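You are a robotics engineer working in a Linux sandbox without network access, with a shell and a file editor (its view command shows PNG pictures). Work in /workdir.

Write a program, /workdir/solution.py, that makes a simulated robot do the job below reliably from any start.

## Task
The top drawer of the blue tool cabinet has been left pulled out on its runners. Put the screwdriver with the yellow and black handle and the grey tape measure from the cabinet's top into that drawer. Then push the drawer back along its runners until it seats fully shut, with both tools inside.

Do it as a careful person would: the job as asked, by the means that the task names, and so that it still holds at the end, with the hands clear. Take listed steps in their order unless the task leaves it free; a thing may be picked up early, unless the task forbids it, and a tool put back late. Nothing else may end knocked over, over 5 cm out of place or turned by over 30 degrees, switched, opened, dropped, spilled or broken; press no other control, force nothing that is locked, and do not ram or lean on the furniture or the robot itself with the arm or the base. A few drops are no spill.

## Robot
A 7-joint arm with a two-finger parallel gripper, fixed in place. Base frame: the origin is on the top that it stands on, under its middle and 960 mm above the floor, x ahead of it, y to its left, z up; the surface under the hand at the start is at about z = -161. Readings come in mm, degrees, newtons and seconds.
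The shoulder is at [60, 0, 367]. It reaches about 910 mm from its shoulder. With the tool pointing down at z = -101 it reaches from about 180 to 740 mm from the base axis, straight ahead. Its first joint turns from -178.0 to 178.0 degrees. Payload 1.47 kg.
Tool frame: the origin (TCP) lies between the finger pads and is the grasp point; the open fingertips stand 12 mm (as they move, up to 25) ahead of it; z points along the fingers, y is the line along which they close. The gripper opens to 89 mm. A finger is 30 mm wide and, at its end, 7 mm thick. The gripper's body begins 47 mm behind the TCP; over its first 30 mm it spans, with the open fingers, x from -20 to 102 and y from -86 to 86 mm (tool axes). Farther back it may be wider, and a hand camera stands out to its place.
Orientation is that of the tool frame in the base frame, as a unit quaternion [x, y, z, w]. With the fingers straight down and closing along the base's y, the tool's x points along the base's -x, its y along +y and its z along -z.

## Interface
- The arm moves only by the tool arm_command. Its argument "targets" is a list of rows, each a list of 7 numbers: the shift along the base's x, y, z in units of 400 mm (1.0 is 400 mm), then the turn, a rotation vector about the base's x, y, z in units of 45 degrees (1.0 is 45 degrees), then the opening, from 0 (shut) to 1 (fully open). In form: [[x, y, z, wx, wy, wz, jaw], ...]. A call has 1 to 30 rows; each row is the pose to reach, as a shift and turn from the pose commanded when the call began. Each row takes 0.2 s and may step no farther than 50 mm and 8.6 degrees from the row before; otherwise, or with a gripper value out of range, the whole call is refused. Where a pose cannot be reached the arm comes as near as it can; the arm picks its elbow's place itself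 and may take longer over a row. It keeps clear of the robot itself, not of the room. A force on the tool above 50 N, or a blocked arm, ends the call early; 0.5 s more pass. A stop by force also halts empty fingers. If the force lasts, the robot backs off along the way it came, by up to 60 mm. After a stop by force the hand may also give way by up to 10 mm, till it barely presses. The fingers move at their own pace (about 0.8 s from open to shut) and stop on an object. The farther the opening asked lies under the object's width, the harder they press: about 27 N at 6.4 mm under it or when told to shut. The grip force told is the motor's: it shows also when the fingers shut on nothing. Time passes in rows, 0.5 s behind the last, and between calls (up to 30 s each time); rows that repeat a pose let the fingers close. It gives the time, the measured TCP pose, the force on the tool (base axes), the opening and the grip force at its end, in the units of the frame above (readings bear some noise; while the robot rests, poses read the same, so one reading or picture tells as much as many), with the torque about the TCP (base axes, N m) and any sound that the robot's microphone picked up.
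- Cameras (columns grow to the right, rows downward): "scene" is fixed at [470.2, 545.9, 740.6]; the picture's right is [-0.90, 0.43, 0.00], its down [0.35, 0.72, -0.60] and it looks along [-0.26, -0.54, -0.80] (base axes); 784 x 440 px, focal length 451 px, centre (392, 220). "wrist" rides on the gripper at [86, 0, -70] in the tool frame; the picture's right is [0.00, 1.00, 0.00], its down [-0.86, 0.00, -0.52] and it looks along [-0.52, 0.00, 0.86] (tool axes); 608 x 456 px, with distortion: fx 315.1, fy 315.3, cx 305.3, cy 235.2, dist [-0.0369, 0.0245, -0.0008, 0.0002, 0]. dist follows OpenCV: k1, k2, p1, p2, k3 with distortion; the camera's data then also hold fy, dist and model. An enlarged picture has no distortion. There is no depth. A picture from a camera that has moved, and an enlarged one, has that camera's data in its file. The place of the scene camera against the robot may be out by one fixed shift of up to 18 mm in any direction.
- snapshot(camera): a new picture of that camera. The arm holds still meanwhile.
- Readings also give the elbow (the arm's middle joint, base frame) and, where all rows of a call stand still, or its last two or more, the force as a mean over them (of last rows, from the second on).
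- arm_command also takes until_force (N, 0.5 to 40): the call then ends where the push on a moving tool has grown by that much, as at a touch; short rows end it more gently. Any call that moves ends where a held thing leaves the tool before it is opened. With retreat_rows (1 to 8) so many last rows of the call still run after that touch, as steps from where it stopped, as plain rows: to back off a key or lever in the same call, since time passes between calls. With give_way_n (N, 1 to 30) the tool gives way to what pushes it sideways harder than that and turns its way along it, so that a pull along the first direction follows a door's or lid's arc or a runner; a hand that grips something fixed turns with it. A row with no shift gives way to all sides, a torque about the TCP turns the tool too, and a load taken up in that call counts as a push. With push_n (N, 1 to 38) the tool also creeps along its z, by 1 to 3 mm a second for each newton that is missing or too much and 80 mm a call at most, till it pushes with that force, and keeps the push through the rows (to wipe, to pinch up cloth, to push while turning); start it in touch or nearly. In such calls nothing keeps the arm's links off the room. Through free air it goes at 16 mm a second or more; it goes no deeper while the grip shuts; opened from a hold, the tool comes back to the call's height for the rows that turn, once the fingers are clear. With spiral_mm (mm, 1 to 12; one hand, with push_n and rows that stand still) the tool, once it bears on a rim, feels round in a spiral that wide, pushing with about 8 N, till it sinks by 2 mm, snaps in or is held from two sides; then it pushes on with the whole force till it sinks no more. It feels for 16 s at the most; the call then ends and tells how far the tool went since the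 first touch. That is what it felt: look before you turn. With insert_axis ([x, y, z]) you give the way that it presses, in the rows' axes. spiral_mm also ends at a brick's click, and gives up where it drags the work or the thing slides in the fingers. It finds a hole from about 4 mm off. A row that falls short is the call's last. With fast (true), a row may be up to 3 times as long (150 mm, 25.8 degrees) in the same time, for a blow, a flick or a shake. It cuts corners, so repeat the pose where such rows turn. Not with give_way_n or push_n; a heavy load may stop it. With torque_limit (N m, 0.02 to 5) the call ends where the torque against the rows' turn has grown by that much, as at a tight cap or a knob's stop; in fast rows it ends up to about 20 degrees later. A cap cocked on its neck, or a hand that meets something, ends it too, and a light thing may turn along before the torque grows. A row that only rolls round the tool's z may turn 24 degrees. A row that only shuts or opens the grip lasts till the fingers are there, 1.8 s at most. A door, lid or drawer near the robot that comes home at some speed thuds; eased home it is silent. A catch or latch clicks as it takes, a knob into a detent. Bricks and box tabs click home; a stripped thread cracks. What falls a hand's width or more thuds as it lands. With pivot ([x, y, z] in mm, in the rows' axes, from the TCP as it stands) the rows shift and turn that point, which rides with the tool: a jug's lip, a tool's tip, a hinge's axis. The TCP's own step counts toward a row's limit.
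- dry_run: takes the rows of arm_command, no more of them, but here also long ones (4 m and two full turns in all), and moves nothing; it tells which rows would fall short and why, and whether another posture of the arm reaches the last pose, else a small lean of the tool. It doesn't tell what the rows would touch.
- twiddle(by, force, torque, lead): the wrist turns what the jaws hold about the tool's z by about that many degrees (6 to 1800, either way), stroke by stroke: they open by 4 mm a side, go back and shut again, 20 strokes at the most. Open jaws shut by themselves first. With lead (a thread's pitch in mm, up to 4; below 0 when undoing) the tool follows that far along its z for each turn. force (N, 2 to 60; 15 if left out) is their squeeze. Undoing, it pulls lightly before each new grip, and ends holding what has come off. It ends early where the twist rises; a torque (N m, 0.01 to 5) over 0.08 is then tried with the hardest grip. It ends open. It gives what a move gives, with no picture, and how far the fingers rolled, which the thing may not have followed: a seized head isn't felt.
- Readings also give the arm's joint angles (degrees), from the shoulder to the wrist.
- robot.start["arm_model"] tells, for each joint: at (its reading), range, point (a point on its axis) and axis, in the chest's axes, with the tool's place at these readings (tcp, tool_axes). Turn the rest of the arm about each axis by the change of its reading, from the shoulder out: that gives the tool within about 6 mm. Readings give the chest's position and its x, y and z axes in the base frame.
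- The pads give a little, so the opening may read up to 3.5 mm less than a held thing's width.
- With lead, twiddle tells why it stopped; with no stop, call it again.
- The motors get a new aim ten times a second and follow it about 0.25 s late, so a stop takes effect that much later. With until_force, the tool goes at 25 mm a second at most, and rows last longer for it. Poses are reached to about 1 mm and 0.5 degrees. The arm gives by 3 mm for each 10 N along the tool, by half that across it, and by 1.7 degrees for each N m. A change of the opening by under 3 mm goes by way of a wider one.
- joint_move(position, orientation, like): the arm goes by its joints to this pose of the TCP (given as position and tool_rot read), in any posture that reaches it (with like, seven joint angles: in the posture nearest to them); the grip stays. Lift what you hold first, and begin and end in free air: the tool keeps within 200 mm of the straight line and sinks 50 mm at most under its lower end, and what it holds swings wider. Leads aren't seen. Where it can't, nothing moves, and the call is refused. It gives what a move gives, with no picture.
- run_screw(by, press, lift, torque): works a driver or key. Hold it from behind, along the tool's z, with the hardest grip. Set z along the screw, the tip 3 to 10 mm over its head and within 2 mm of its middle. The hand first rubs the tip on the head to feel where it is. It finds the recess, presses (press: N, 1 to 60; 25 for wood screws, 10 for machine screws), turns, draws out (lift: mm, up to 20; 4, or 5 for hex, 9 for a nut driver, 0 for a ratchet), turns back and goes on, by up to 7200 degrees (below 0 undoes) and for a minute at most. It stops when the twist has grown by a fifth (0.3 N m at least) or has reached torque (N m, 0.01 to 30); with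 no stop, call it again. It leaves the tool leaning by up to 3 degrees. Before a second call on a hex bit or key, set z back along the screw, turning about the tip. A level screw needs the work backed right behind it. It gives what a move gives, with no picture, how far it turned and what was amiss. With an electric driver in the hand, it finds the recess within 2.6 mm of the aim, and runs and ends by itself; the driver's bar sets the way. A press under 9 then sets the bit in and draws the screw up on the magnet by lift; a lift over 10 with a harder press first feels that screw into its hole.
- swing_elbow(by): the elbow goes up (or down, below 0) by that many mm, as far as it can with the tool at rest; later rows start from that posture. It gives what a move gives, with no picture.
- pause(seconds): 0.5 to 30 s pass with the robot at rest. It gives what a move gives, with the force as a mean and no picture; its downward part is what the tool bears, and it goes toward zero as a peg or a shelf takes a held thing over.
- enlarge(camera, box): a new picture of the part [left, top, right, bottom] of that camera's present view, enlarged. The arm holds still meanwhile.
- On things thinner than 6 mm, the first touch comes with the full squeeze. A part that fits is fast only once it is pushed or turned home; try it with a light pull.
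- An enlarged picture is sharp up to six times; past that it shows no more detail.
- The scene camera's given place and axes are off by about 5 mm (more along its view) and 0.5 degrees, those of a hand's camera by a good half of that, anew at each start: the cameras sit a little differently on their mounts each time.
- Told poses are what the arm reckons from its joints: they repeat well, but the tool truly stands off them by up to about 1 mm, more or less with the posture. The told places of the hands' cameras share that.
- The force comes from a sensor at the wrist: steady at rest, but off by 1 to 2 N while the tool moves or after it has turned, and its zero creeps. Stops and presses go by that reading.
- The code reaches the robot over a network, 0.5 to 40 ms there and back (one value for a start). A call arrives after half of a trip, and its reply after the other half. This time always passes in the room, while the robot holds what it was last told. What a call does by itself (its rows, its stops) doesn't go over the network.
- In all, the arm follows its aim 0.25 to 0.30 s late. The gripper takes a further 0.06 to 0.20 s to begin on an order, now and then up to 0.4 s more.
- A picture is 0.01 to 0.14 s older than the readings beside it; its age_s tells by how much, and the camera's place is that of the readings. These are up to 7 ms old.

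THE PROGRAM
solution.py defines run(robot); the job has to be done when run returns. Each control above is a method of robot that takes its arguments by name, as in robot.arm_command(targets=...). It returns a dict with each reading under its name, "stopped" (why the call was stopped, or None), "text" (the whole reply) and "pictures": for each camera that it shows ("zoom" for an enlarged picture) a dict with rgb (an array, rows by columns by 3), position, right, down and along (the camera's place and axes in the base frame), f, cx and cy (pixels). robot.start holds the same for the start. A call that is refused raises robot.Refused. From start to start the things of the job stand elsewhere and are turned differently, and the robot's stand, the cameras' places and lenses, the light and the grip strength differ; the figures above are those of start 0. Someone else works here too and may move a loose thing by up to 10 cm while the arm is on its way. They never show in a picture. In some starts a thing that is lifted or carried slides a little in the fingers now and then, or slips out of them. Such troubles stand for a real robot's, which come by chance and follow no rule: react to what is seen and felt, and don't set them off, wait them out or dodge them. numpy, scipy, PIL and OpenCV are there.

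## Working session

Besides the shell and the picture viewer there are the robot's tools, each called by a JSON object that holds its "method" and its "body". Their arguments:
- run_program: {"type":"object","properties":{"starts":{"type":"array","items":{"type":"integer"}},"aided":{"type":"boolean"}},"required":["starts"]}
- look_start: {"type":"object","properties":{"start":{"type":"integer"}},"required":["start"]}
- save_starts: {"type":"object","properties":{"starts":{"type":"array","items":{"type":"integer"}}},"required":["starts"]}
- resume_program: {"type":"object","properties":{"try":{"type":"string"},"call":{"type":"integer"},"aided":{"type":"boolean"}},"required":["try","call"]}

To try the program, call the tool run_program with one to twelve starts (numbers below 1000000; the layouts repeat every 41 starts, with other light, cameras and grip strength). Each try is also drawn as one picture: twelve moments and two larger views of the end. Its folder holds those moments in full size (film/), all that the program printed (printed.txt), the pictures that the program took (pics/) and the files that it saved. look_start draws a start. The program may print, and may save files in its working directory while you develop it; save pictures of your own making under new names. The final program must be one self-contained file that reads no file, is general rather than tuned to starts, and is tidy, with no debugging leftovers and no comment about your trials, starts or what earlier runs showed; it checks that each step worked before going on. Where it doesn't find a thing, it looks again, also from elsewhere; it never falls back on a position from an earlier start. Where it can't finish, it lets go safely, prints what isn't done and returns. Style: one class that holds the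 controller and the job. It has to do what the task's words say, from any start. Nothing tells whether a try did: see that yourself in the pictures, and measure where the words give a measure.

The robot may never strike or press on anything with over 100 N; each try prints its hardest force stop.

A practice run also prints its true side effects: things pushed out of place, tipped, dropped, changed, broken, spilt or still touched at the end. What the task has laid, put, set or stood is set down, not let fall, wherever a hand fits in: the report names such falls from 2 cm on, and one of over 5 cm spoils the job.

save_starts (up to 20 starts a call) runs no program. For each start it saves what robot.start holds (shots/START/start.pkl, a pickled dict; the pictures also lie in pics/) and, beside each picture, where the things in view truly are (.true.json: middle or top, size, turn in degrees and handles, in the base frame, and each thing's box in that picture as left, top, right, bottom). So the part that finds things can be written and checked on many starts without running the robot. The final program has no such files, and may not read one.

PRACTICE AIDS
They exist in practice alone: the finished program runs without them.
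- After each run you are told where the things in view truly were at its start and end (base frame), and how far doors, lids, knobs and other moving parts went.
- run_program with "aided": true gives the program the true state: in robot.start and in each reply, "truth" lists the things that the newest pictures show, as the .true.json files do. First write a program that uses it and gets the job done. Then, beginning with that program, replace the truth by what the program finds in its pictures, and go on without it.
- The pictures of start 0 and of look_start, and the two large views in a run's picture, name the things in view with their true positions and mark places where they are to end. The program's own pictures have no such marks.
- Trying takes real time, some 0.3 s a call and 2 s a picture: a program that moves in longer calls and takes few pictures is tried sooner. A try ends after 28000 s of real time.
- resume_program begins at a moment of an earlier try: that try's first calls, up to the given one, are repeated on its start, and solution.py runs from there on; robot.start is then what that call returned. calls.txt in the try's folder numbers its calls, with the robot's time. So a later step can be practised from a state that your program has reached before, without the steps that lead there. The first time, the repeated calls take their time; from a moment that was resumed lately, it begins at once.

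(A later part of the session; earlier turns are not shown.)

```bash
cd /workdir; ls; ls runs; cat src/1_head.py
```

```text
base.py
dev_plan.py
grid.py
lib.py
mont.py
pics
runs
shots
shots.py
solution.py
src
start0
tab.py
v
003_start40
004_start19
005_start19
006_start19
007_start1
007_start22
007_start25
007_start28
007_start37
007_start7
008_start0
008_start1
008_start10
008_start12
008_start13
008_start16
008_start2
008_start20
008_start24
008_start28
008_start40
008_start6
"""Put the screwdriver and the tape measure into the open top drawer and shut it.

Lengths are in mm, angles in degrees, poses are 4 x 4 matrices in the base frame.
The cabinet's frame has its origin in the middle of the top's front edge, x pointing
the way the drawer opens, y along the front and z up.
"""
from itertools import islice, product
from types import SimpleNamespace

import cv2
import numpy as np
from scipy.optimize import least_squares
from scipy.spatial.transform import Rotation

UP = np.array([0.0, 0.0, 1.0])

# The robot and its stand.
SHOULDER = np.array([60.0, 0.0, 367.0])
FULL_GAP = 89.0
FINGER_HALF_WIDTH = 15.5
CAMERA_IN_TOOL = np.array([86.0, 0.0, -70.0])
PLATE_LOW, PLATE_HIGH = np.array([-150.0, -130.0, 70.0]), np.array([130.0, 220.0, 100.0])
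PEDESTAL_RADIUS = 108.0

# The cabinet and its top drawer.
CABINET_DEPTH, CABINET_HALF_WIDTH = 464.0, 345.0
RIM_WIDTH, RIM_HEIGHT = 9.0, 6.0
DRAWER_HALF_WIDTH, DRAWER_FLOOR, DRAWER_TOP = 300.0, -161.0, -35.0
FRONT_THICKNESS = 15.0
PULL_DEPTH, PULL_LEVEL = 34.0, -48.0

# The tools. The screwdriver's x runs from the collar to the tip; the tape measure's
# x points to its mouth and its y along the axis of the reel.
SCREWDRIVER, TAPE = "screwdriver", "tape measure"
HANDLE_RADIUS = 15.5
CASE_RADIUS, CASE_HALF_WIDTH = 33.0, 16.0

HOVER = 70.0           # how far behind a grasp the hand stops for a last look
SEATING_FORCE = 18.0   # N, against the drawer's stop


def frame(position=(0, 0, 0), yaw=0.0, pitch=0.0, roll=0.0):
    pose = np.eye(4)
    pose[:3, :3] = Rotation.from_euler("ZYX", [yaw, pitch, roll], degrees=True).as_matrix()
    pose[:3, 3] = position
    return pose


def apply(pose, points):
    return np.asarray(points, float) @ pose[:3, :3].T + pose[:3, 3]


def shifted(pose, shift):
    moved = pose.copy()
    moved[:3, 3] += shift
    return moved


def heading(vector):
    return float(np.degrees(np.arctan2(vector[1], vector[0])))


def wrap(angle):
    return (angle + 180.0) % 360.0 - 180.0


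def turn_between(first, second):
    return Rotation.from_matrix(second[:3, :3] @ first[:3, :3].T).as_rotvec(degrees=True)


def apart(first, second):
    """Distance and angle between two poses."""
    return np.linalg.norm(first[:3, 3] - second[:3, 3]), np.linalg.norm(turn_between(first, second))


def blend(first, second, share):
    pose = shifted(first, share * (second[:3, 3] - first[:3, 3]))
    turn = Rotation.from_rotvec(share * turn_between(first, second), degrees=True)
    pose[:3, :3] = turn.as_matrix() @ first[:3, :3]
    return pose


def subdivide(path, step, turn_step):
    """The poses along a path, without its first, at most a step apart."""
    poses = []
    for first, second in zip(path, path[1:]):
        distance, angle = apart(first, second)
        count = int(max(1, np.ceil(max(distance / step, angle / turn_step))))
        poses += [blend(first, second, k / count) for k in range(1, count + 1)]
    return poses


def hand_down(position, yaw, lean=0.0):
    """The hand pointing down with its camera towards yaw, its tip leaning to the base."""
    pose = frame(position, yaw, roll=180.0)
    across = np.cross(UP, outward(pose))
    pose[:3, :3] = Rotation.from_rotvec(lean * across, degrees=True).as_matrix() @ pose[:3, :3]
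    return pose


def outward(pose):
    """The level direction from the arm's first axis to a pose."""
    vector = (pose[:3, 3] - SHOULDER) * [1, 1, 0]
    return vector / np.linalg.norm(vector)


def twist(pose):
    """The hand's turn from having its camera outward: about the last joint's angle."""
    return wrap(heading(pose[:3, 0]) - heading(outward(pose)))


def wrist_centre(pose):
    flange = pose[:3, 3] - 247.0 * pose[:3, 2]
    inward = (SHOULDER - flange) * [1, 1, 0]
    inward -= (inward @ pose[:3, 2]) * pose[:3, 2]
    return flange + 76.0 * inward / np.linalg.norm(inward)


def strain(pose):
    """0 for a pose that the arm takes with ease, about 1 where it meets its limits."""
    reach = np.linalg.norm(wrist_centre(pose) - SHOULDER)
    return max(0.0, (185 - reach) / 50, (reach - 570) / 60, (abs(twist(pose)) - 110) / 55)


def arc(first, second):
    """A path round the arm's first axis that never winds the last joint past its end."""
    ends = []
    for pose in (first, second):
        radius = np.hypot(*(pose[:2, 3] - SHOULDER[:2]))
        ends.append(np.array([heading(outward(pose)), radius, pose[2, 3], twist(pose)]))
    leans = [frame(yaw=-end[0]) @ pose @ frame(yaw=end[3]) for pose, end in zip((first, second), ends)]
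    change = ends[1] - ends[0]
    count = int(max(abs(change[0]) / 15, abs(change[3]) / 30)) + 1
    path = []
    for share in np.linspace(0, 1, count + 1):
        azimuth, radius, level, turn = ends[0] + share * change
        pose = frame(yaw=azimuth) @ blend(*leans, share) @ frame(yaw=-turn)
        pose[:3, 3] = apply(frame((*SHOULDER[:2], 0), azimuth), (radius, 0, level))
        path.append(pose)
    return path


def fingertip(gap):
    """How far the fingertips stand ahead of the TCP."""
    return float(np.interp(gap, [0, 31, 53, 70, 89], [25, 24.5, 22, 18.5, 12]))


def hand_spheres(gap):
    """The hand's shape in the tool frame, as rows of x, y, z and radius."""
    tip, inner = fingertip(gap), gap / 2
    knuckle = np.array([np.interp(gap, [0, 31, 53, 89], values)
                        for values in ([45, 59, 68, 79], [-40, -48, -55, -69])])
    joint = np.array([inner + 7, tip - 45])
    rows = [(92, 0, -82, 19), (68, 0, -103, 10), (48, 0, -117, 10), (0, 0, -170, 48), (0, 0, -235, 52)]
    for side in (-1, 1):
        for x in (-12, 0, 12):
            rows += [(x, side * (inner + 3.5), tip - 3.5, 3.5)]
            rows += [(x * 0.75, side * (inner + 6.5), tip - back, 6.5) for back in (13, 23, 34)]
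        for x in (-7, 7):
            rows += [(x, side * y, z, 9) for y, z in np.linspace(joint, knuckle, 3)]
        rows += [(0, side * y, z, 9) for y, z in np.linspace(knuckle, (45, -88), 3)]
        rows += [(-44, side * 7, z, 14) for z in (-91, -109)]
    for y in (-34, -11, 11, 34):
        rows += [(x * spread, y, z, 19) for x in (-1, 1)
                 for z, spread in ((-64, 4), (-86, 8), (-110, 12), (-134, 17))]
    return np.array(rows, float)


def tool_spheres(name):
    """A tool's shape in its own frame, as rows of x, y, z and radius."""
    if name == SCREWDRIVER:
        return np.array([(x, 0, 0, HANDLE_RADIUS) for x in np.linspace(-88, -14, 7)]
                        + [(x, 0, 0, 4) for x in np.linspace(6, 98, 9)])
    angles = np.radians(np.arange(0, 360, 45))
    return np.array([(17 * np.cos(a), 0, 17 * np.sin(a), CASE_HALF_WIDTH) for a in angles]
                    + [(x, y, -25, 8) for x in (-22, 29) for y in (-6, 6)])


def prism(pose, low, high, radius=0.0, margin=8.0):
    """An upright obstacle: a box in the level frame `pose`, its outline grown by a radius."""
    low, high = np.array(low, float), np.array(high, float)
    return [*apply(pose, (low + high) / 2), *pose[:2, 0], *np.abs(high - low) / 2, radius, margin]


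STAND = [
    prism(np.eye(4), PLATE_LOW, PLATE_HIGH),
    prism(np.eye(4), (0, 0, 0), (0, 0, 70), PEDESTAL_RADIUS, margin=4),
    prism(np.eye(4), (60, 0, 100), (60, 0, 420), 62),
    prism(np.eye(4), (-110, 180, 100), (-110, 180, 1200), 42),
]


def clearance(poses, spheres, obstacles):
    """The least room, beyond the obstacles' margins, that spheres have at the given poses."""
    poses, table = np.array(poses), np.array(obstacles)
    centres = (spheres[:, :3] @ poses[:, :3, :3].transpose(0, 2, 1) + poses[:, None, :3, 3])
    x, y, z = np.moveaxis(centres[:, :, None] - table[:, :3], -1, 0)
    along = np.abs(x * table[:, 3] + y * table[:, 4]) - table[:, 5]
    across = np.abs(y * table[:, 3] - x * table[:, 4]) - table[:, 6]

    def outside(u, v):
        return np.hypot(np.maximum(u, 0), np.maximum(v, 0)) + np.minimum(np.maximum(u, v), 0)

    distance = outside(outside(along, across) - table[:, 8], np.abs(z) - table[:, 7])
    return float((distance - table[:, 9] - spheres[:, 3, None]).min())
```

```bash
cd /workdir; cat src/3_class.py
```

```text
class DrawerJob:
    """The controller and the job."""

    def __init__(self, robot):
        self.robot = robot
        self.reading = robot.start
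        self.opening = FULL_GAP   # the gap that the fingers were last told to take
        self.cabinet = None       # pose of the cabinet's frame
        self.extension = None     # how far the drawer stands out
        self.tools = {}           # name -> pose, for the tools that have been seen
        self.clutter = []         # obstacles for the other loose things

    # ---------------------------------------------------------------- moving

    @property
    def hand(self):
        pose = frame(self.reading["position"])
        pose[:3, :3] = Rotation.from_quat(self.reading["tool_rot"]).as_matrix()
        return pose

    @property
    def gap(self):
        return self.reading["finger_gap"]

    def rows(self, poses, openings):
        """Command rows for poses, with turns that run on evenly past half a turn."""
        start, last, rows = self.hand, np.zeros(3), []
        for pose, opening in zip(poses, openings):
            turn = turn_between(start, pose)
            other = turn * (1 - 360 / max(np.linalg.norm(turn), 1e-6))
            last = min(turn, other, key=lambda option: np.linalg.norm(option - last))
            row = [*(pose[:3, 3] - start[:3, 3]) / 400, *last / 45, min(opening / FULL_GAP, 1.0)]
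            rows.append([float(value) for value in row])
        return rows

    def move(self, path, step=35.0, **options):
        """Go through the poses of a path; False if the arm stopped or fell short."""
        poses = subdivide([self.hand, *path], step, 7.0)
        while poses:
            part, poses = poses[:22], poses[22:]
            rows = self.rows(part, [self.opening] * len(part))
            self.reading = self.robot.arm_command(targets=rows, **options)
            distance, angle = apart(self.hand, part[-1])
            if self.reading["stopped"] or distance > 6 or angle > 3:
                return False
        return True

    def set_fingers(self, opening):
        self.opening = opening
        self.reading = self.robot.arm_command(targets=self.rows([self.hand], [opening]))

    def reachable(self, legs):
        """Whether the arm can follow legs, given as (path, opening), from where it stands."""
        poses = [pose for path, _ in legs for pose in path]
        openings = [opening for path, opening in legs for _ in path]
        keep = np.unique(np.linspace(0, len(poses) - 1, 30).round().astype(int))
        rows = self.rows([poses[k] for k in keep], [openings[k] for k in keep])
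        try:
            reply = self.robot.dry_run(targets=rows)
        except self.robot.Refused:
            return False
        return not str(reply.get("would fall short")).startswith("row")

    def jump(self, pose):
        """Go to a pose in free air by the joints, into the plain elbow-up posture."""
        like = [heading(outward(pose)), 0.0, 0.0, 130.0, 0.0, 50.0, -twist(pose)]
        try:
            self.reading = self.robot.joint_move(
                position=pose[:3, 3].tolist(), like=like,
                orientation=Rotation.from_matrix(pose[:3, :3]).as_quat().tolist())
        except self.robot.Refused:
            return False
        return not self.reading["stopped"]

    def routes(self, goal, opening):
        """Paths for the empty hand that keep clear of everything, the most direct first."""
        start, obstacles = self.hand, self.obstacles() + self.floors()
        for level, radius in ((-200, 0), (110, 0), (150, 250), (200, 300)):
            first, last = (self.raised(pose, level, radius) for pose in (start, goal))
            path = [start, *arc(first, last), goal]
            spare = min(0.0, self.room([start], opening, obstacles)) - 1
            if self.room(subdivide(path, 20, 10), opening, obstacles) >= spare:
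                yield [pose for before, pose in zip(path, path[1:]) if max(apart(before, pose)) > 0.1] or [goal]

    @staticmethod
    def raised(pose, level, radius):
        """The pose brought up to a level and out to a distance from the arm's first axis."""
        out = max(0.0, radius - np.hypot(*(pose[:2, 3] - SHOULDER[:2])))
        return shifted(pose, out * outward(pose) + max(0.0, level - pose[2, 3]) * UP)

    def travel(self, goal):
        """Take the empty hand to a pose; False if no way leads there."""
        for path in self.routes(goal, self.opening):
            if self.reachable([(path, self.opening)]):
                return self.move(path, step=45)
        return False

    # ------------------------------------------------------------- obstacles

    def obstacles(self, without=None):
        """The cabinet's edges, the drawer's walls and the loose things."""
        cabinet, out = self.cabinet, self.extension
        back, side, inner = -CABINET_DEPTH, CABINET_HALF_WIDTH, DRAWER_HALF_WIDTH
        table = [
            prism(cabinet, (back, -side, -32), (0, side, -14), margin=12),
            prism(cabinet, (-RIM_WIDTH, -side, 0), (0, side, RIM_HEIGHT), margin=2),
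            prism(cabinet, (back, -side, 0), (back + RIM_WIDTH, side, RIM_HEIGHT), margin=2),
            prism(cabinet, (out - FRONT_THICKNESS, -side, -300), (out, side, DRAWER_TOP), margin=10),
            prism(cabinet, (out, -inner, PULL_LEVEL - 10), (out + PULL_DEPTH, inner, PULL_LEVEL + 8)),
        ]
        for sign in (-1, 1):
            table.append(prism(cabinet, (back, sign * side, 0), (0, sign * (side - RIM_WIDTH), RIM_HEIGHT), margin=2))
            table.append(prism(cabinet, (back, sign * inner, -300), (out, sign * (inner + 10), DRAWER_TOP), margin=10))
        for name, pose in self.tools.items():
            if name != without:
                table += self.tool_obstacles(name, pose)
        return table + self.clutter

    def floors(self):
        """The cabinet's top and the drawer's floor as obstacles."""
        back, side, inner = -CABINET_DEPTH, CABINET_HALF_WIDTH, DRAWER_HALF_WIDTH
        return [prism(self.cabinet, (back, -side, -32), (0, side, 0), margin=10),
                prism(self.cabinet, (back, -inner, -300), (self.extension, inner, DRAWER_FLOOR), margin=10)]

    @staticmethod
    def tool_obstacles(name, pose):
        level = frame(pose[:3, 3], heading(pose[:3, 0]))
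        if name == SCREWDRIVER:
            return [prism(level, (-88, 0, -15), (-14, 0, 16), 17, margin=6),
                    prism(level, (0, 0, -15), (100, 0, 4), 4, margin=6)]
        half = np.abs(level[:3, :3].T @ pose[:3, :3]) @ [36, CASE_HALF_WIDTH, 34]
        return [prism(level, -half, half, margin=6)]

    @staticmethod
    def room(poses, opening, obstacles):
        """The least room that the hand and the wrist behind it have at the given poses."""
        wrists = [frame(wrist_centre(pose)) for pose in poses]
        return min(clearance(poses, hand_spheres(opening), STAND + obstacles),
                   clearance(wrists, np.array([[0, 0, 0, 55.0]]), obstacles))

    def in_cabinet(self, pose):
        return (np.linalg.inv(self.cabinet) @ pose)[:3, 3]

    def surface_under(self, pose):
        return DRAWER_FLOOR if pose[2, 3] < DRAWER_TOP else 0.0

    # -------------------------------------------------------------- planning

    @staticmethod
    def grips(name, pose):
        """Ways to take a tool: a point, a line to close along, and whether it can be carried so."""
        if name == SCREWDRIVER:
            across = np.cross(UP, pose[:3, 0])
            handle = [(x, 31, abs(x + 42) / 30, True) for x in (-42, -55, -28, -68, -15)]
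            weak = [(-85, 31, 2.0, False)] + [(x, 6, 1 + x / 60, False) for x in (20, 40, 60, 80)]
            return [SimpleNamespace(point=(x, 0, 0), line=across, width=width, spare=28, bite=13,
                                    cost=cost, firm=firm) for x, width, cost, firm in handle + weak]
        ways = [(1, 32, 30, 0.0), (0, 72, 17, 3.0), (2, 67, 22, 2.0)]
        return [SimpleNamespace(point=(0, 0, 0), line=pose[:3, axis], width=width, spare=spare, bite=20,
                                cost=cost, firm=True)
                for axis, width, spare, cost in ways if abs(pose[2, axis]) < 0.5]

    def grasps(self, name, pose, firm=True):
        """The hand poses that take a tool without touching anything else, the best first."""
        obstacles, floor, found = self.obstacles(without=name), self.surface_under(pose), []
        grips = [grip for grip in self.grips(name, pose) if grip.firm or not firm]
        steepest = 36 if firm else 60
        for grip, flip, pitch, roll in product(grips, (-90, 90), range(-steepest, steepest + 1, 12),
                                               range(-12, 13, 6)):
            opening = grip.width + grip.spare
            centre, yaw = apply(pose, grip.point), heading(grip.line) + flip
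            hand = frame(centre, yaw, roll=180 + roll) @ frame(pitch=pitch)
            hand = hand @ frame((0, 0, grip.bite - fingertip(grip.width)))
            lowest = min(apply(hand, (x, y * (gap / 2 + 7), fingertip(gap)))[2] for gap in (opening, grip.width)
                         for x in (-FINGER_HALF_WIDTH, FINGER_HALF_WIDTH) for y in (-1, 1))
            back = max(0.0, (floor + 3 - lowest) / -hand[2, 2])
            hand = hand @ frame((0, 0, -back))
            hover = hand @ frame((0, 0, -HOVER))
            effort = max(strain(hand), strain(hover))
            if grip.bite - back < 5 or effort > 1.3:
                continue
            room = self.room([blend(hand, hover, share) for share in (0, 0.3, 0.6, 1)], opening, obstacles)
            if room < 0:
                continue
            # Closing rolls the tool into line with the pads.
            rolled = frame(centre, yaw, roll=roll) @ np.linalg.inv(frame(centre, yaw)) @ pose
            cost = (grip.cost + (pitch / 24) ** 2 + (roll / 9) ** 2 + 3 * effort ** 2
                    + 2 * max(0.0, 1 - room / 14))
            found.append(SimpleNamespace(hand=hand, hover=hover, opening=opening, width=grip.width, cost=cost,
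                                         held=np.linalg.inv(hand) @ rolled, pose=pose))
        return sorted(found, key=lambda grasp: grasp.cost)

    def places(self, name, grasp):
        """Hand poses that set a held tool down in the drawer, the best first."""
        pose = grasp.pose
        obstacles = self.obstacles(without=name)
        rest = pose.copy()
        rest[:3, 3] = (0, 0, pose[2, 3] - self.surface_under(pose))
        rest = frame(yaw=-heading(pose[:3, 0])) @ rest
        middle = (self.extension - FRONT_THICKNESS) / 2
        spots = product(middle + np.arange(-30, 31, 15), np.arange(-240, 241, 20),
                        (90, -90, 70, -70, 110, -110, 0, 180))
        release, found = min(grasp.width + 16, FULL_GAP), []
        for x, y, yaw in spots:
            tool = self.cabinet @ frame((x, y, DRAWER_FLOOR), yaw) @ rest
            hand = tool @ np.linalg.inv(grasp.held)
            above = shifted(hand, 200 * UP)
            effort = max(strain(hand), strain(above))
            if effort > 1.1:
                continue
            room = clearance([tool, shifted(tool, 100 * UP), shifted(tool, 150 * UP)], tool_spheres(name), STAND + obstacles)
            if room < 0:
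                continue
            room = min(room, self.room([blend(hand, above, share) for share in np.linspace(0, 1, 7)],
                                       release, obstacles))
            if room >= 0:
                distance, angle = apart(grasp.hand, above)
                cost = 3 * effort ** 2 + 4 * max(0.0, 1 - room / 25) ** 2 + distance / 600 + angle / 300
                found.append(SimpleNamespace(hand=hand, release=release, cost=cost))
        return sorted(found, key=lambda place: place.cost)

    def carries(self, name, grasp, place):
        """Paths that bring a held tool from its grasp to over its place, the lowest first."""
        start, obstacles = grasp.hand, self.obstacles(without=name)
        spheres, floor = tool_spheres(name), self.surface_under(grasp.pose)
        slides = [np.zeros(3)] + [length * way for length in (40, 90, 140)
                                  for way in (outward(start), grasp.pose[:3, 0], -grasp.pose[:3, 0])]
        spare = min(0.0, clearance([grasp.pose], spheres, STAND + obstacles)) - 1
        for height, slide, radius in product((45, 90, 125), slides, (0, 260)):
            lifted = [shifted(start, 10 * UP), shifted(start, 10 * UP + slide)] if slide.any() else []
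            first = self.raised(shifted(start, slide), start[2, 3] - floor + height, radius)
            last = shifted(place.hand, (height - DRAWER_FLOOR) * UP)
            path = [*lifted, *arc(first, last)]
            poses = subdivide([start, *path], 20, 8)
            if (max(strain(pose) for pose in poses) < 1.3
                    and clearance([pose @ grasp.held for pose in poses], spheres, STAND + obstacles) >= spare
                    and self.room(poses, grasp.width, obstacles) >= 0):
                yield path

    def approaches(self, grasps):
        """The grasps that the arm can get to, each with the way there."""
        for grasp in grasps:
            for path in self.routes(grasp.hover, grasp.opening):
                if self.reachable([([*path, grasp.hand], grasp.opening)]):
                    yield grasp, path
                    break

    def plan_transfer(self, name):
        """A grasp, a place in the drawer and the ways to and between them."""
        for grasp, approach in self.approaches(self.grasps(name, self.tools[name])[:25]):
            for place in self.places(name, grasp)[:12:3]:
                for carry in islice(self.carries(name, grasp, place), 3):
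                    if self.reachable([([*approach, grasp.hand], grasp.opening),
                                       ([*carry, place.hand], grasp.width)]):
                        return SimpleNamespace(approach=approach, grasp=grasp, carry=carry, place=place)
        return None

    def plan_slide(self, name):
        """A way to slide a tool that cannot be taken well to where it can."""
        pose, obstacles = self.tools[name], self.obstacles(without=name)
        spheres = tool_spheres(name)
        spare = min(0.0, clearance([pose], spheres, STAND + obstacles)) - 1
        slides = []
        for length, turn in product((50, 90, 130, 180), range(0, 360, 30)):
            shift = apply(frame(yaw=heading(pose[:3, 0]) + turn), (length, 0, 0))
            path = subdivide([pose, shifted(pose, shift)], 10, 10)
            if (clearance(path, spheres, STAND + obstacles) >= spare
                    and clearance(path[-1:], spheres, STAND + obstacles) >= 0):
                grasps = self.grasps(name, path[-1])
                if grasps:
                    slides.append((grasps[0].cost + length / 80, shift))
        slides.sort(key=lambda slide: slide[0])
        for grasp, approach in self.approaches(self.grasps(name, pose, firm=False)[:25] if slides else []):
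            for _, shift in slides[:6]:
                path = subdivide([grasp.hand, shifted(grasp.hand, shift)], 20, 10)
                if (self.room(path, grasp.opening, obstacles) >= 0
                        and self.reachable([([*approach, grasp.hand], grasp.opening), (path, grasp.width)])):
                    return SimpleNamespace(approach=approach, grasp=grasp, shift=shift)
        return None
```

```bash
cd /workdir; cat src/4_truth.py src/5_job.py src/9_trace.py; cat lib.py grid.py shots.py dev_plan.py
```

```text
    def look(self):
        r = self.robot.snapshot(camera="wrist")
        self.shots.append(dict(pic=r["pictures"]["wrist"], truth=r["truth"], hand=self.hand, gap=self.gap, t=self.reading["time"]))
        import pickle; pickle.dump(self.shots, open("shots.pkl", "wb"))
        self.learn(r["truth"])
    shots = []
    known = {}
    def learn(self, truth):
        for t in truth:
            n = {"cross screwdriver": SCREWDRIVER, "tape measure": TAPE}.get(t["name"])
            if n: self.known[n] = frame(t["centre"], t["yaw"], roll=0 if n == SCREWDRIVER or t["foot_top_z"][1]-t["foot_top_z"][0] > 50 else 90)
    def recheck(self, name):
        self.look()
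        self.tools[name] = self.known[name]
        return self.known[name]
    def search(self, name):
        self.tools[name] = self.known[name]
    def survey(self):
        T = {t["name"]: t for t in self.robot.start["truth"]}
        self.learn(self.robot.start["truth"])
        d = T["top tool cabinet drawer"]; a = np.array(d["axis"]); a /= np.linalg.norm(a); h = np.array(d["handles"][0]) - 252 * a; h[2] = 0
        self.cabinet = frame(h, heading(a)); self.extension = 220
        self.clutter = [prism(self.cabinet @ frame((139, 13, -161), 99), (-52, -18, 0), (52, 18, 28)),
                        prism(self.cabinet @ frame((45, 185, -161), 87), (-48, -18, 0), (48, 18, 5), margin=3)]
        v = self.vantages()
        self.jump(v[0]); self.look()
        self.travel(v[1]); self.look()
        self.tools = dict(self.known)

    # --------------------------------------------------------------- the job

    def vantages(self):
        """Hand poses from which the wrist camera sees the drawer and the top, the best first."""
        along = heading(self.cabinet[:3, 0])
        side = 1.0 if self.in_cabinet(np.eye(4))[1] < 0 else -1.0
        poses = [hand_down(apply(self.cabinet, (60, 20 * side, 300)), along)]
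        for x, y, level, turn in ((-170, 220, 260, 0), (-340, 240, 220, 30), (-60, -230, 240, 0),
                                  (-120, 60, 190, -40), (-330, -260, 220, 0), (-200, 280, 150, -60)):
            pose = self.raised(frame(apply(self.cabinet, (x, y * side, level))), level, 300)
            poses.append(hand_down(pose[:3, 3], heading(outward(pose)) + turn * side))
        return poses

    def pick(self, name, plan):
        """Look once more from close by and take the tool; True if it is then held."""
        grasp = plan.grasp
        self.opening = grasp.opening
        if not self.move(plan.approach, step=45):
            return False
        seen = self.recheck(name)
        if seen is None:
            return False
        distance, angle = apart(seen, grasp.pose)
        if distance > 12 or angle > 12:
            print(f"The {name} is not where it was seen before; planning anew.")
            return False
        correction = seen @ np.linalg.inv(grasp.pose)
        hover, hand = correction @ grasp.hover, correction @ grasp.hand
        if self.room([hand, blend(hand, hover, 0.5)], grasp.opening, self.obstacles(without=name)) < -3:
            return False
        self.move([hover])
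        self.move([hand], step=5, until_force=5)
        if apart(self.hand, hand)[0] < 5:
            self.set_fingers(0)
            if self.holds(grasp):
                return True
            self.set_fingers(grasp.opening)
        print(f"The {name} was not caught; looking again.")
        self.move([hover], step=20)
        return False

    def holds(self, grasp):
        return max(2.0, grasp.width - 10) < self.gap < grasp.width + 8

    def put(self, name, plan):
        """Carry the held tool to its place and set it down; True if it was set down."""
        grasp, place = plan.grasp, plan.place
        self.look()
        if not (self.move(plan.carry[:1], step=15) and self.holds(grasp)):
            return False
        self.look()
        if not (self.move(plan.carry[1:], step=30) and self.holds(grasp)):
            return False
        self.look()
        if not (self.move([shifted(place.hand, 35 * UP)], step=25) and self.holds(grasp)):
            return False
        self.move([shifted(place.hand, -12 * UP)], step=2.5, until_force=4)
        if not self.holds(grasp):
            return False
        self.tools[name] = self.hand @ grasp.held
        self.set_fingers(place.release)
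        self.move([shifted(self.hand, 60 * UP)], step=15)
        self.move([plan.carry[-1]])
        return True

    def slide(self, name, plan):
        """Slide the held tool along its surface and let go of it there."""
        grasp = plan.grasp
        self.move([shifted(self.hand, plan.shift)], step=10, until_force=8)
        self.tools[name] = shifted(grasp.pose, self.hand[:3, 3] - grasp.hand[:3, 3])
        self.set_fingers(grasp.opening)
        self.move([self.hand @ frame((0, 0, -HOVER))], step=20)

    def stow(self, name):
        for _ in range(6):
            if name not in self.tools:
                self.search(name)
            plan = self.plan_transfer(name)
            if plan is None:
                plan = self.plan_slide(name)
                if plan is None:
                    return False
                if self.pick(name, plan):
                    self.slide(name, plan)
                    self.recheck(name)
            elif self.pick(name, plan):
                if self.put(name, plan):
                    self.recheck(name)
                    return True
                print("LOST", name, self.reading["time"], self.reading["position"], self.reading["stopped"]); self.look()
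                self.set_fingers(60)
                self.move([self.raised(self.hand, 120, 0)])
                self.recheck(name)
                if self.tools[name][2, 3] < -50:
                    return True
        return False

    def push_line(self):
        """Hand poses before the open drawer's pull and just past its shut place."""
        along = heading(self.cabinet[:3, 0])
        touch, lines = PULL_DEPTH + FINGER_HALF_WIDTH, []
        for y in np.arange(-240, 241, 30):
            first, last = (hand_down(apply(self.cabinet, (x, y, PULL_LEVEL + 2)), along)
                           for x in (self.extension + touch + 25, touch - 25))
            room = clearance(subdivide([first, last], 20, 10), hand_spheres(0), STAND)
            if room >= 0:
                effort = max(strain(first), strain(shifted(first, 150 * UP)), strain(last))
                lines.append((abs(y) / 200 + 3 * effort ** 2 + max(0.0, 1 - room / 20), first, last))
        for _, first, last in sorted(lines, key=lambda line: line[0]):
            above = shifted(first, 130 * UP)
            for path in self.routes(above, 0):
                if self.reachable([([*path, *subdivide([above, first, last], 80, 30)], 0)]):
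                    return path, first, last
        return None

    def shut(self):
        path, first, last = self.push_line()
        self.opening = 0
        self.move(path, step=45)
        self.move([first], step=5, until_force=5)
        way = self.cabinet[:3, 0]
        self.move([shifted(last, 50 * way)], step=10, until_force=SEATING_FORCE)
        self.move([last], step=2.5, until_force=SEATING_FORCE - 5)
        print("stop at", self.in_cabinet(self.hand))
        self.move([shifted(self.hand, 35 * way)], step=15)
        self.move([self.raised(self.hand, 170, 280)])
        self.set_fingers(FULL_GAP)
        self.look()

    def run(self):
        self.survey()
        for name in (SCREWDRIVER, TAPE):
            print(name, self.stow(name))
        self.travel(self.vantages()[0])
        self.look()
        self.shut()


def run(robot):
    DrawerJob(robot).run()


def _log(*a):
    with open('trace.txt', 'a') as f: print(*a, file=f)
class _Trace:
    def __init__(self, robot):
        self._r = robot; self.start = robot.start; self.Refused = robot.Refused
    def __getattr__(self, name):
        def call(**kw):
            r = getattr(self._r, name)(**kw)
            if name == "dry_run":
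                _log("   . dry", len(kw["targets"]), str(r.get("would fall short"))[:170])
            elif name in ("arm_command", "joint_move"):
                extra = [x for x in r["text"].split("\n") if x.startswith("heard")]
                _log("   .", name[:3], len(kw.get("targets", [])), r["time"], r["position"], "F", r["force"], "M", r["wrist_torque"], "gap", r["finger_gap"], [round(q) for q in r["joint angles"]], (r["stopped"] or "")[:90], *extra)
            else:
                _log("   .", name, kw)
            return r
        return call
_run = run
def run(robot):
    _run(_Trace(robot))
import json,pickle,numpy as np,cv2
def load(i):
    s=pickle.load(open(f'shots/{i}/start.pkl','rb'))
    t={}
    for c in ('scene','wrist'):
        for th in json.load(open(f'shots/{i}/pics/000_{c}.true.json'))['things']:
            t.setdefault(th['name'],th)
    return s,t
def loadpic(path):
    p=json.load(open(path.replace('.png','.json')))
    p={k:(np.array(v) if isinstance(v,list) else v) for k,v in p.items()}
    p['rgb']=cv2.imread(path)[...,::-1].copy()
    return p
def proj(p,X):
    X=np.asarray(X,float)-p['position']
    z=X@p['along']; x=X@p['right']/z; y=X@p['down']/z
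    if 'dist' in p:
        k1,k2,p1,p2,k3=p['dist']; r=x*x+y*y; g=1+k1*r+k2*r*r+k3*r**3
        x,y=x*g+2*p1*x*y+p2*(r+2*x*x), y*g+p1*(r+2*y*y)+2*p2*x*y
    return np.stack([p['f']*x+p['cx'],p.get('fy',p['f'])*y+p['cy']],-1)
def ray(p,uv):
    uv=np.asarray(uv,float).reshape(-1,1,2)
    K=np.array([[p['f'],0,p['cx']],[0,p.get('fy',p['f']),p['cy']],[0,0,1]])
    n=cv2.undistortPoints(uv,K,np.array(p.get('dist',np.zeros(5)),float)).reshape(-1,2)
    return n[:,:1]*p['right']+n[:,1:]*p['down']+p['along']
def onz(p,uv,z):
    r=ray(p,uv); return p['position']+r*((z-p['position'][2])/r[:,2:])
def ortho(p,o,ex,ey,xs,ys,z):
    X=np.zeros((len(ys),len(xs),3)); X[...,:2]=np.array(o[:2])+xs[None,:,None]*np.array(ex[:2])+ys[:,None,None]*np.array(ey[:2]); X[...,2]=z
    m=proj(p,X).astype(np.float32)
    return cv2.remap(p['rgb'],m[...,0],m[...,1],cv2.INTER_LINEAR)
def tri(ps,uvs):
    A=np.zeros((3,3));b=np.zeros(3)
    for p,uv in zip(ps,uvs):
        r=ray(p,uv)[0];r/=np.linalg.norm(r);M=np.eye(3)-np.outer(r,r);A+=M;b+=M@p['position']
    return np.linalg.solve(A,b)
import sys,cv2,numpy as np
def grid(files,out,cols=3,w=520,gamma=1):
    ims=[]
    for f in files:
        im=cv2.imread(f) if isinstance(f,str) else f
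        h=int(w*0.75); s=min(w/im.shape[1],h/im.shape[0]); im=cv2.resize(im,None,fx=s,fy=s,interpolation=cv2.INTER_AREA)
        c=np.zeros((h,w,3),np.uint8);c[:im.shape[0],:im.shape[1]]=(255*(im[:h,:w]/255)**gamma).astype(np.uint8)
        if isinstance(f,str): cv2.putText(c,f.split('/')[-1][:-4],(3,14),0,.5,(0,0,255),1)
        ims.append(c)
    while len(ims)%cols: ims.append(np.zeros_like(ims[0]))
    cv2.imwrite(out,np.vstack([np.hstack(ims[i:i+cols]) for i in range(0,len(ims),cols)]))
if __name__=='__main__': grid(sys.argv[1:],'v/a.png')
import pickle,sys,numpy as np,cv2
from grid import grid
def show(run,idx=None,cols=4,w=390):
    S=pickle.load(open(f'runs/{run}/shots.pkl','rb'))
    ims=[]
    for k,s in enumerate(S):
        if idx and k not in idx: continue
        im=s['pic']['rgb'][...,::-1].copy();cv2.putText(im,f"{k} t{s['t']} g{s['gap']}",(5,22),0,.8,(0,0,255),2);ims.append(im)
    grid(ims,'v/a.png',cols,w,0.8)
if __name__=='__main__': show(sys.argv[1],list(map(int,sys.argv[2:])))
# offline look at the planner, arm assumed to reach
import sys,time
exec(open('src/1_head.py').read()+open('src/3_class.py').read())
from lib import load
def setup(i):
    s,t=load(i)
    J=DrawerJob(SimpleNamespace(start=s))
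    d=t['top tool cabinet drawer']; a=np.array(d['axis']);a/=np.linalg.norm(a); h=np.array(d['handles'][0])-252*a;h[2]=0
    J.cabinet=frame(h,heading(a));J.extension=220
    J.tools={SCREWDRIVER:frame(np.array(t['cross screwdriver']['centre'])+[0,0,.5],t['cross screwdriver']['yaw']),TAPE:frame(t['tape measure']['centre'],t['tape measure']['yaw'])}
    J.clutter=[prism(J.cabinet@frame((139,13,-161),99),(-52,-18,0),(52,18,28))]
    J.reachable=lambda legs:True
    J.reading=dict(s);T=hand_down(apply(J.cabinet,(100,0,250)),heading(a));J.reading['position']=T[:3,3];J.reading['tool_rot']=Rotation.from_matrix(T[:3,:3]).as_quat()
    return J
if __name__=='__main__':
  for i in (map(int,sys.argv[1:]) if sys.argv[1:] else range(40)):
    J=setup(i)
    for n in (SCREWDRIVER,TAPE):
        t0=time.time();P=J.plan(n)
        if P is None: print(i,n,'NONE',len(J.grasps(n)));continue
        g=P.grasp;tool=P.place.hand@g.held
        print(i,n[:4],'cost %.1f w%d'%(g.cost,g.width),'held',g.held[:3,3].round(),'lean %.0f'%np.degrees(np.arccos(-g.hand[2,2])),'tw %.0f'%twist(g.hand),'| place',J.in_cabinet(tool).round(),'%.0f'%wrap(heading(tool[:3,0])-heading(J.cabinet[:3,0])),'c %.1f'%P.place.cost,'carry z %.0f n%d'%(P.carry[-1][2,3],len(P.carry)),'%.1fs'%(time.time()-t0))
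        J.tools[n]=tool
```

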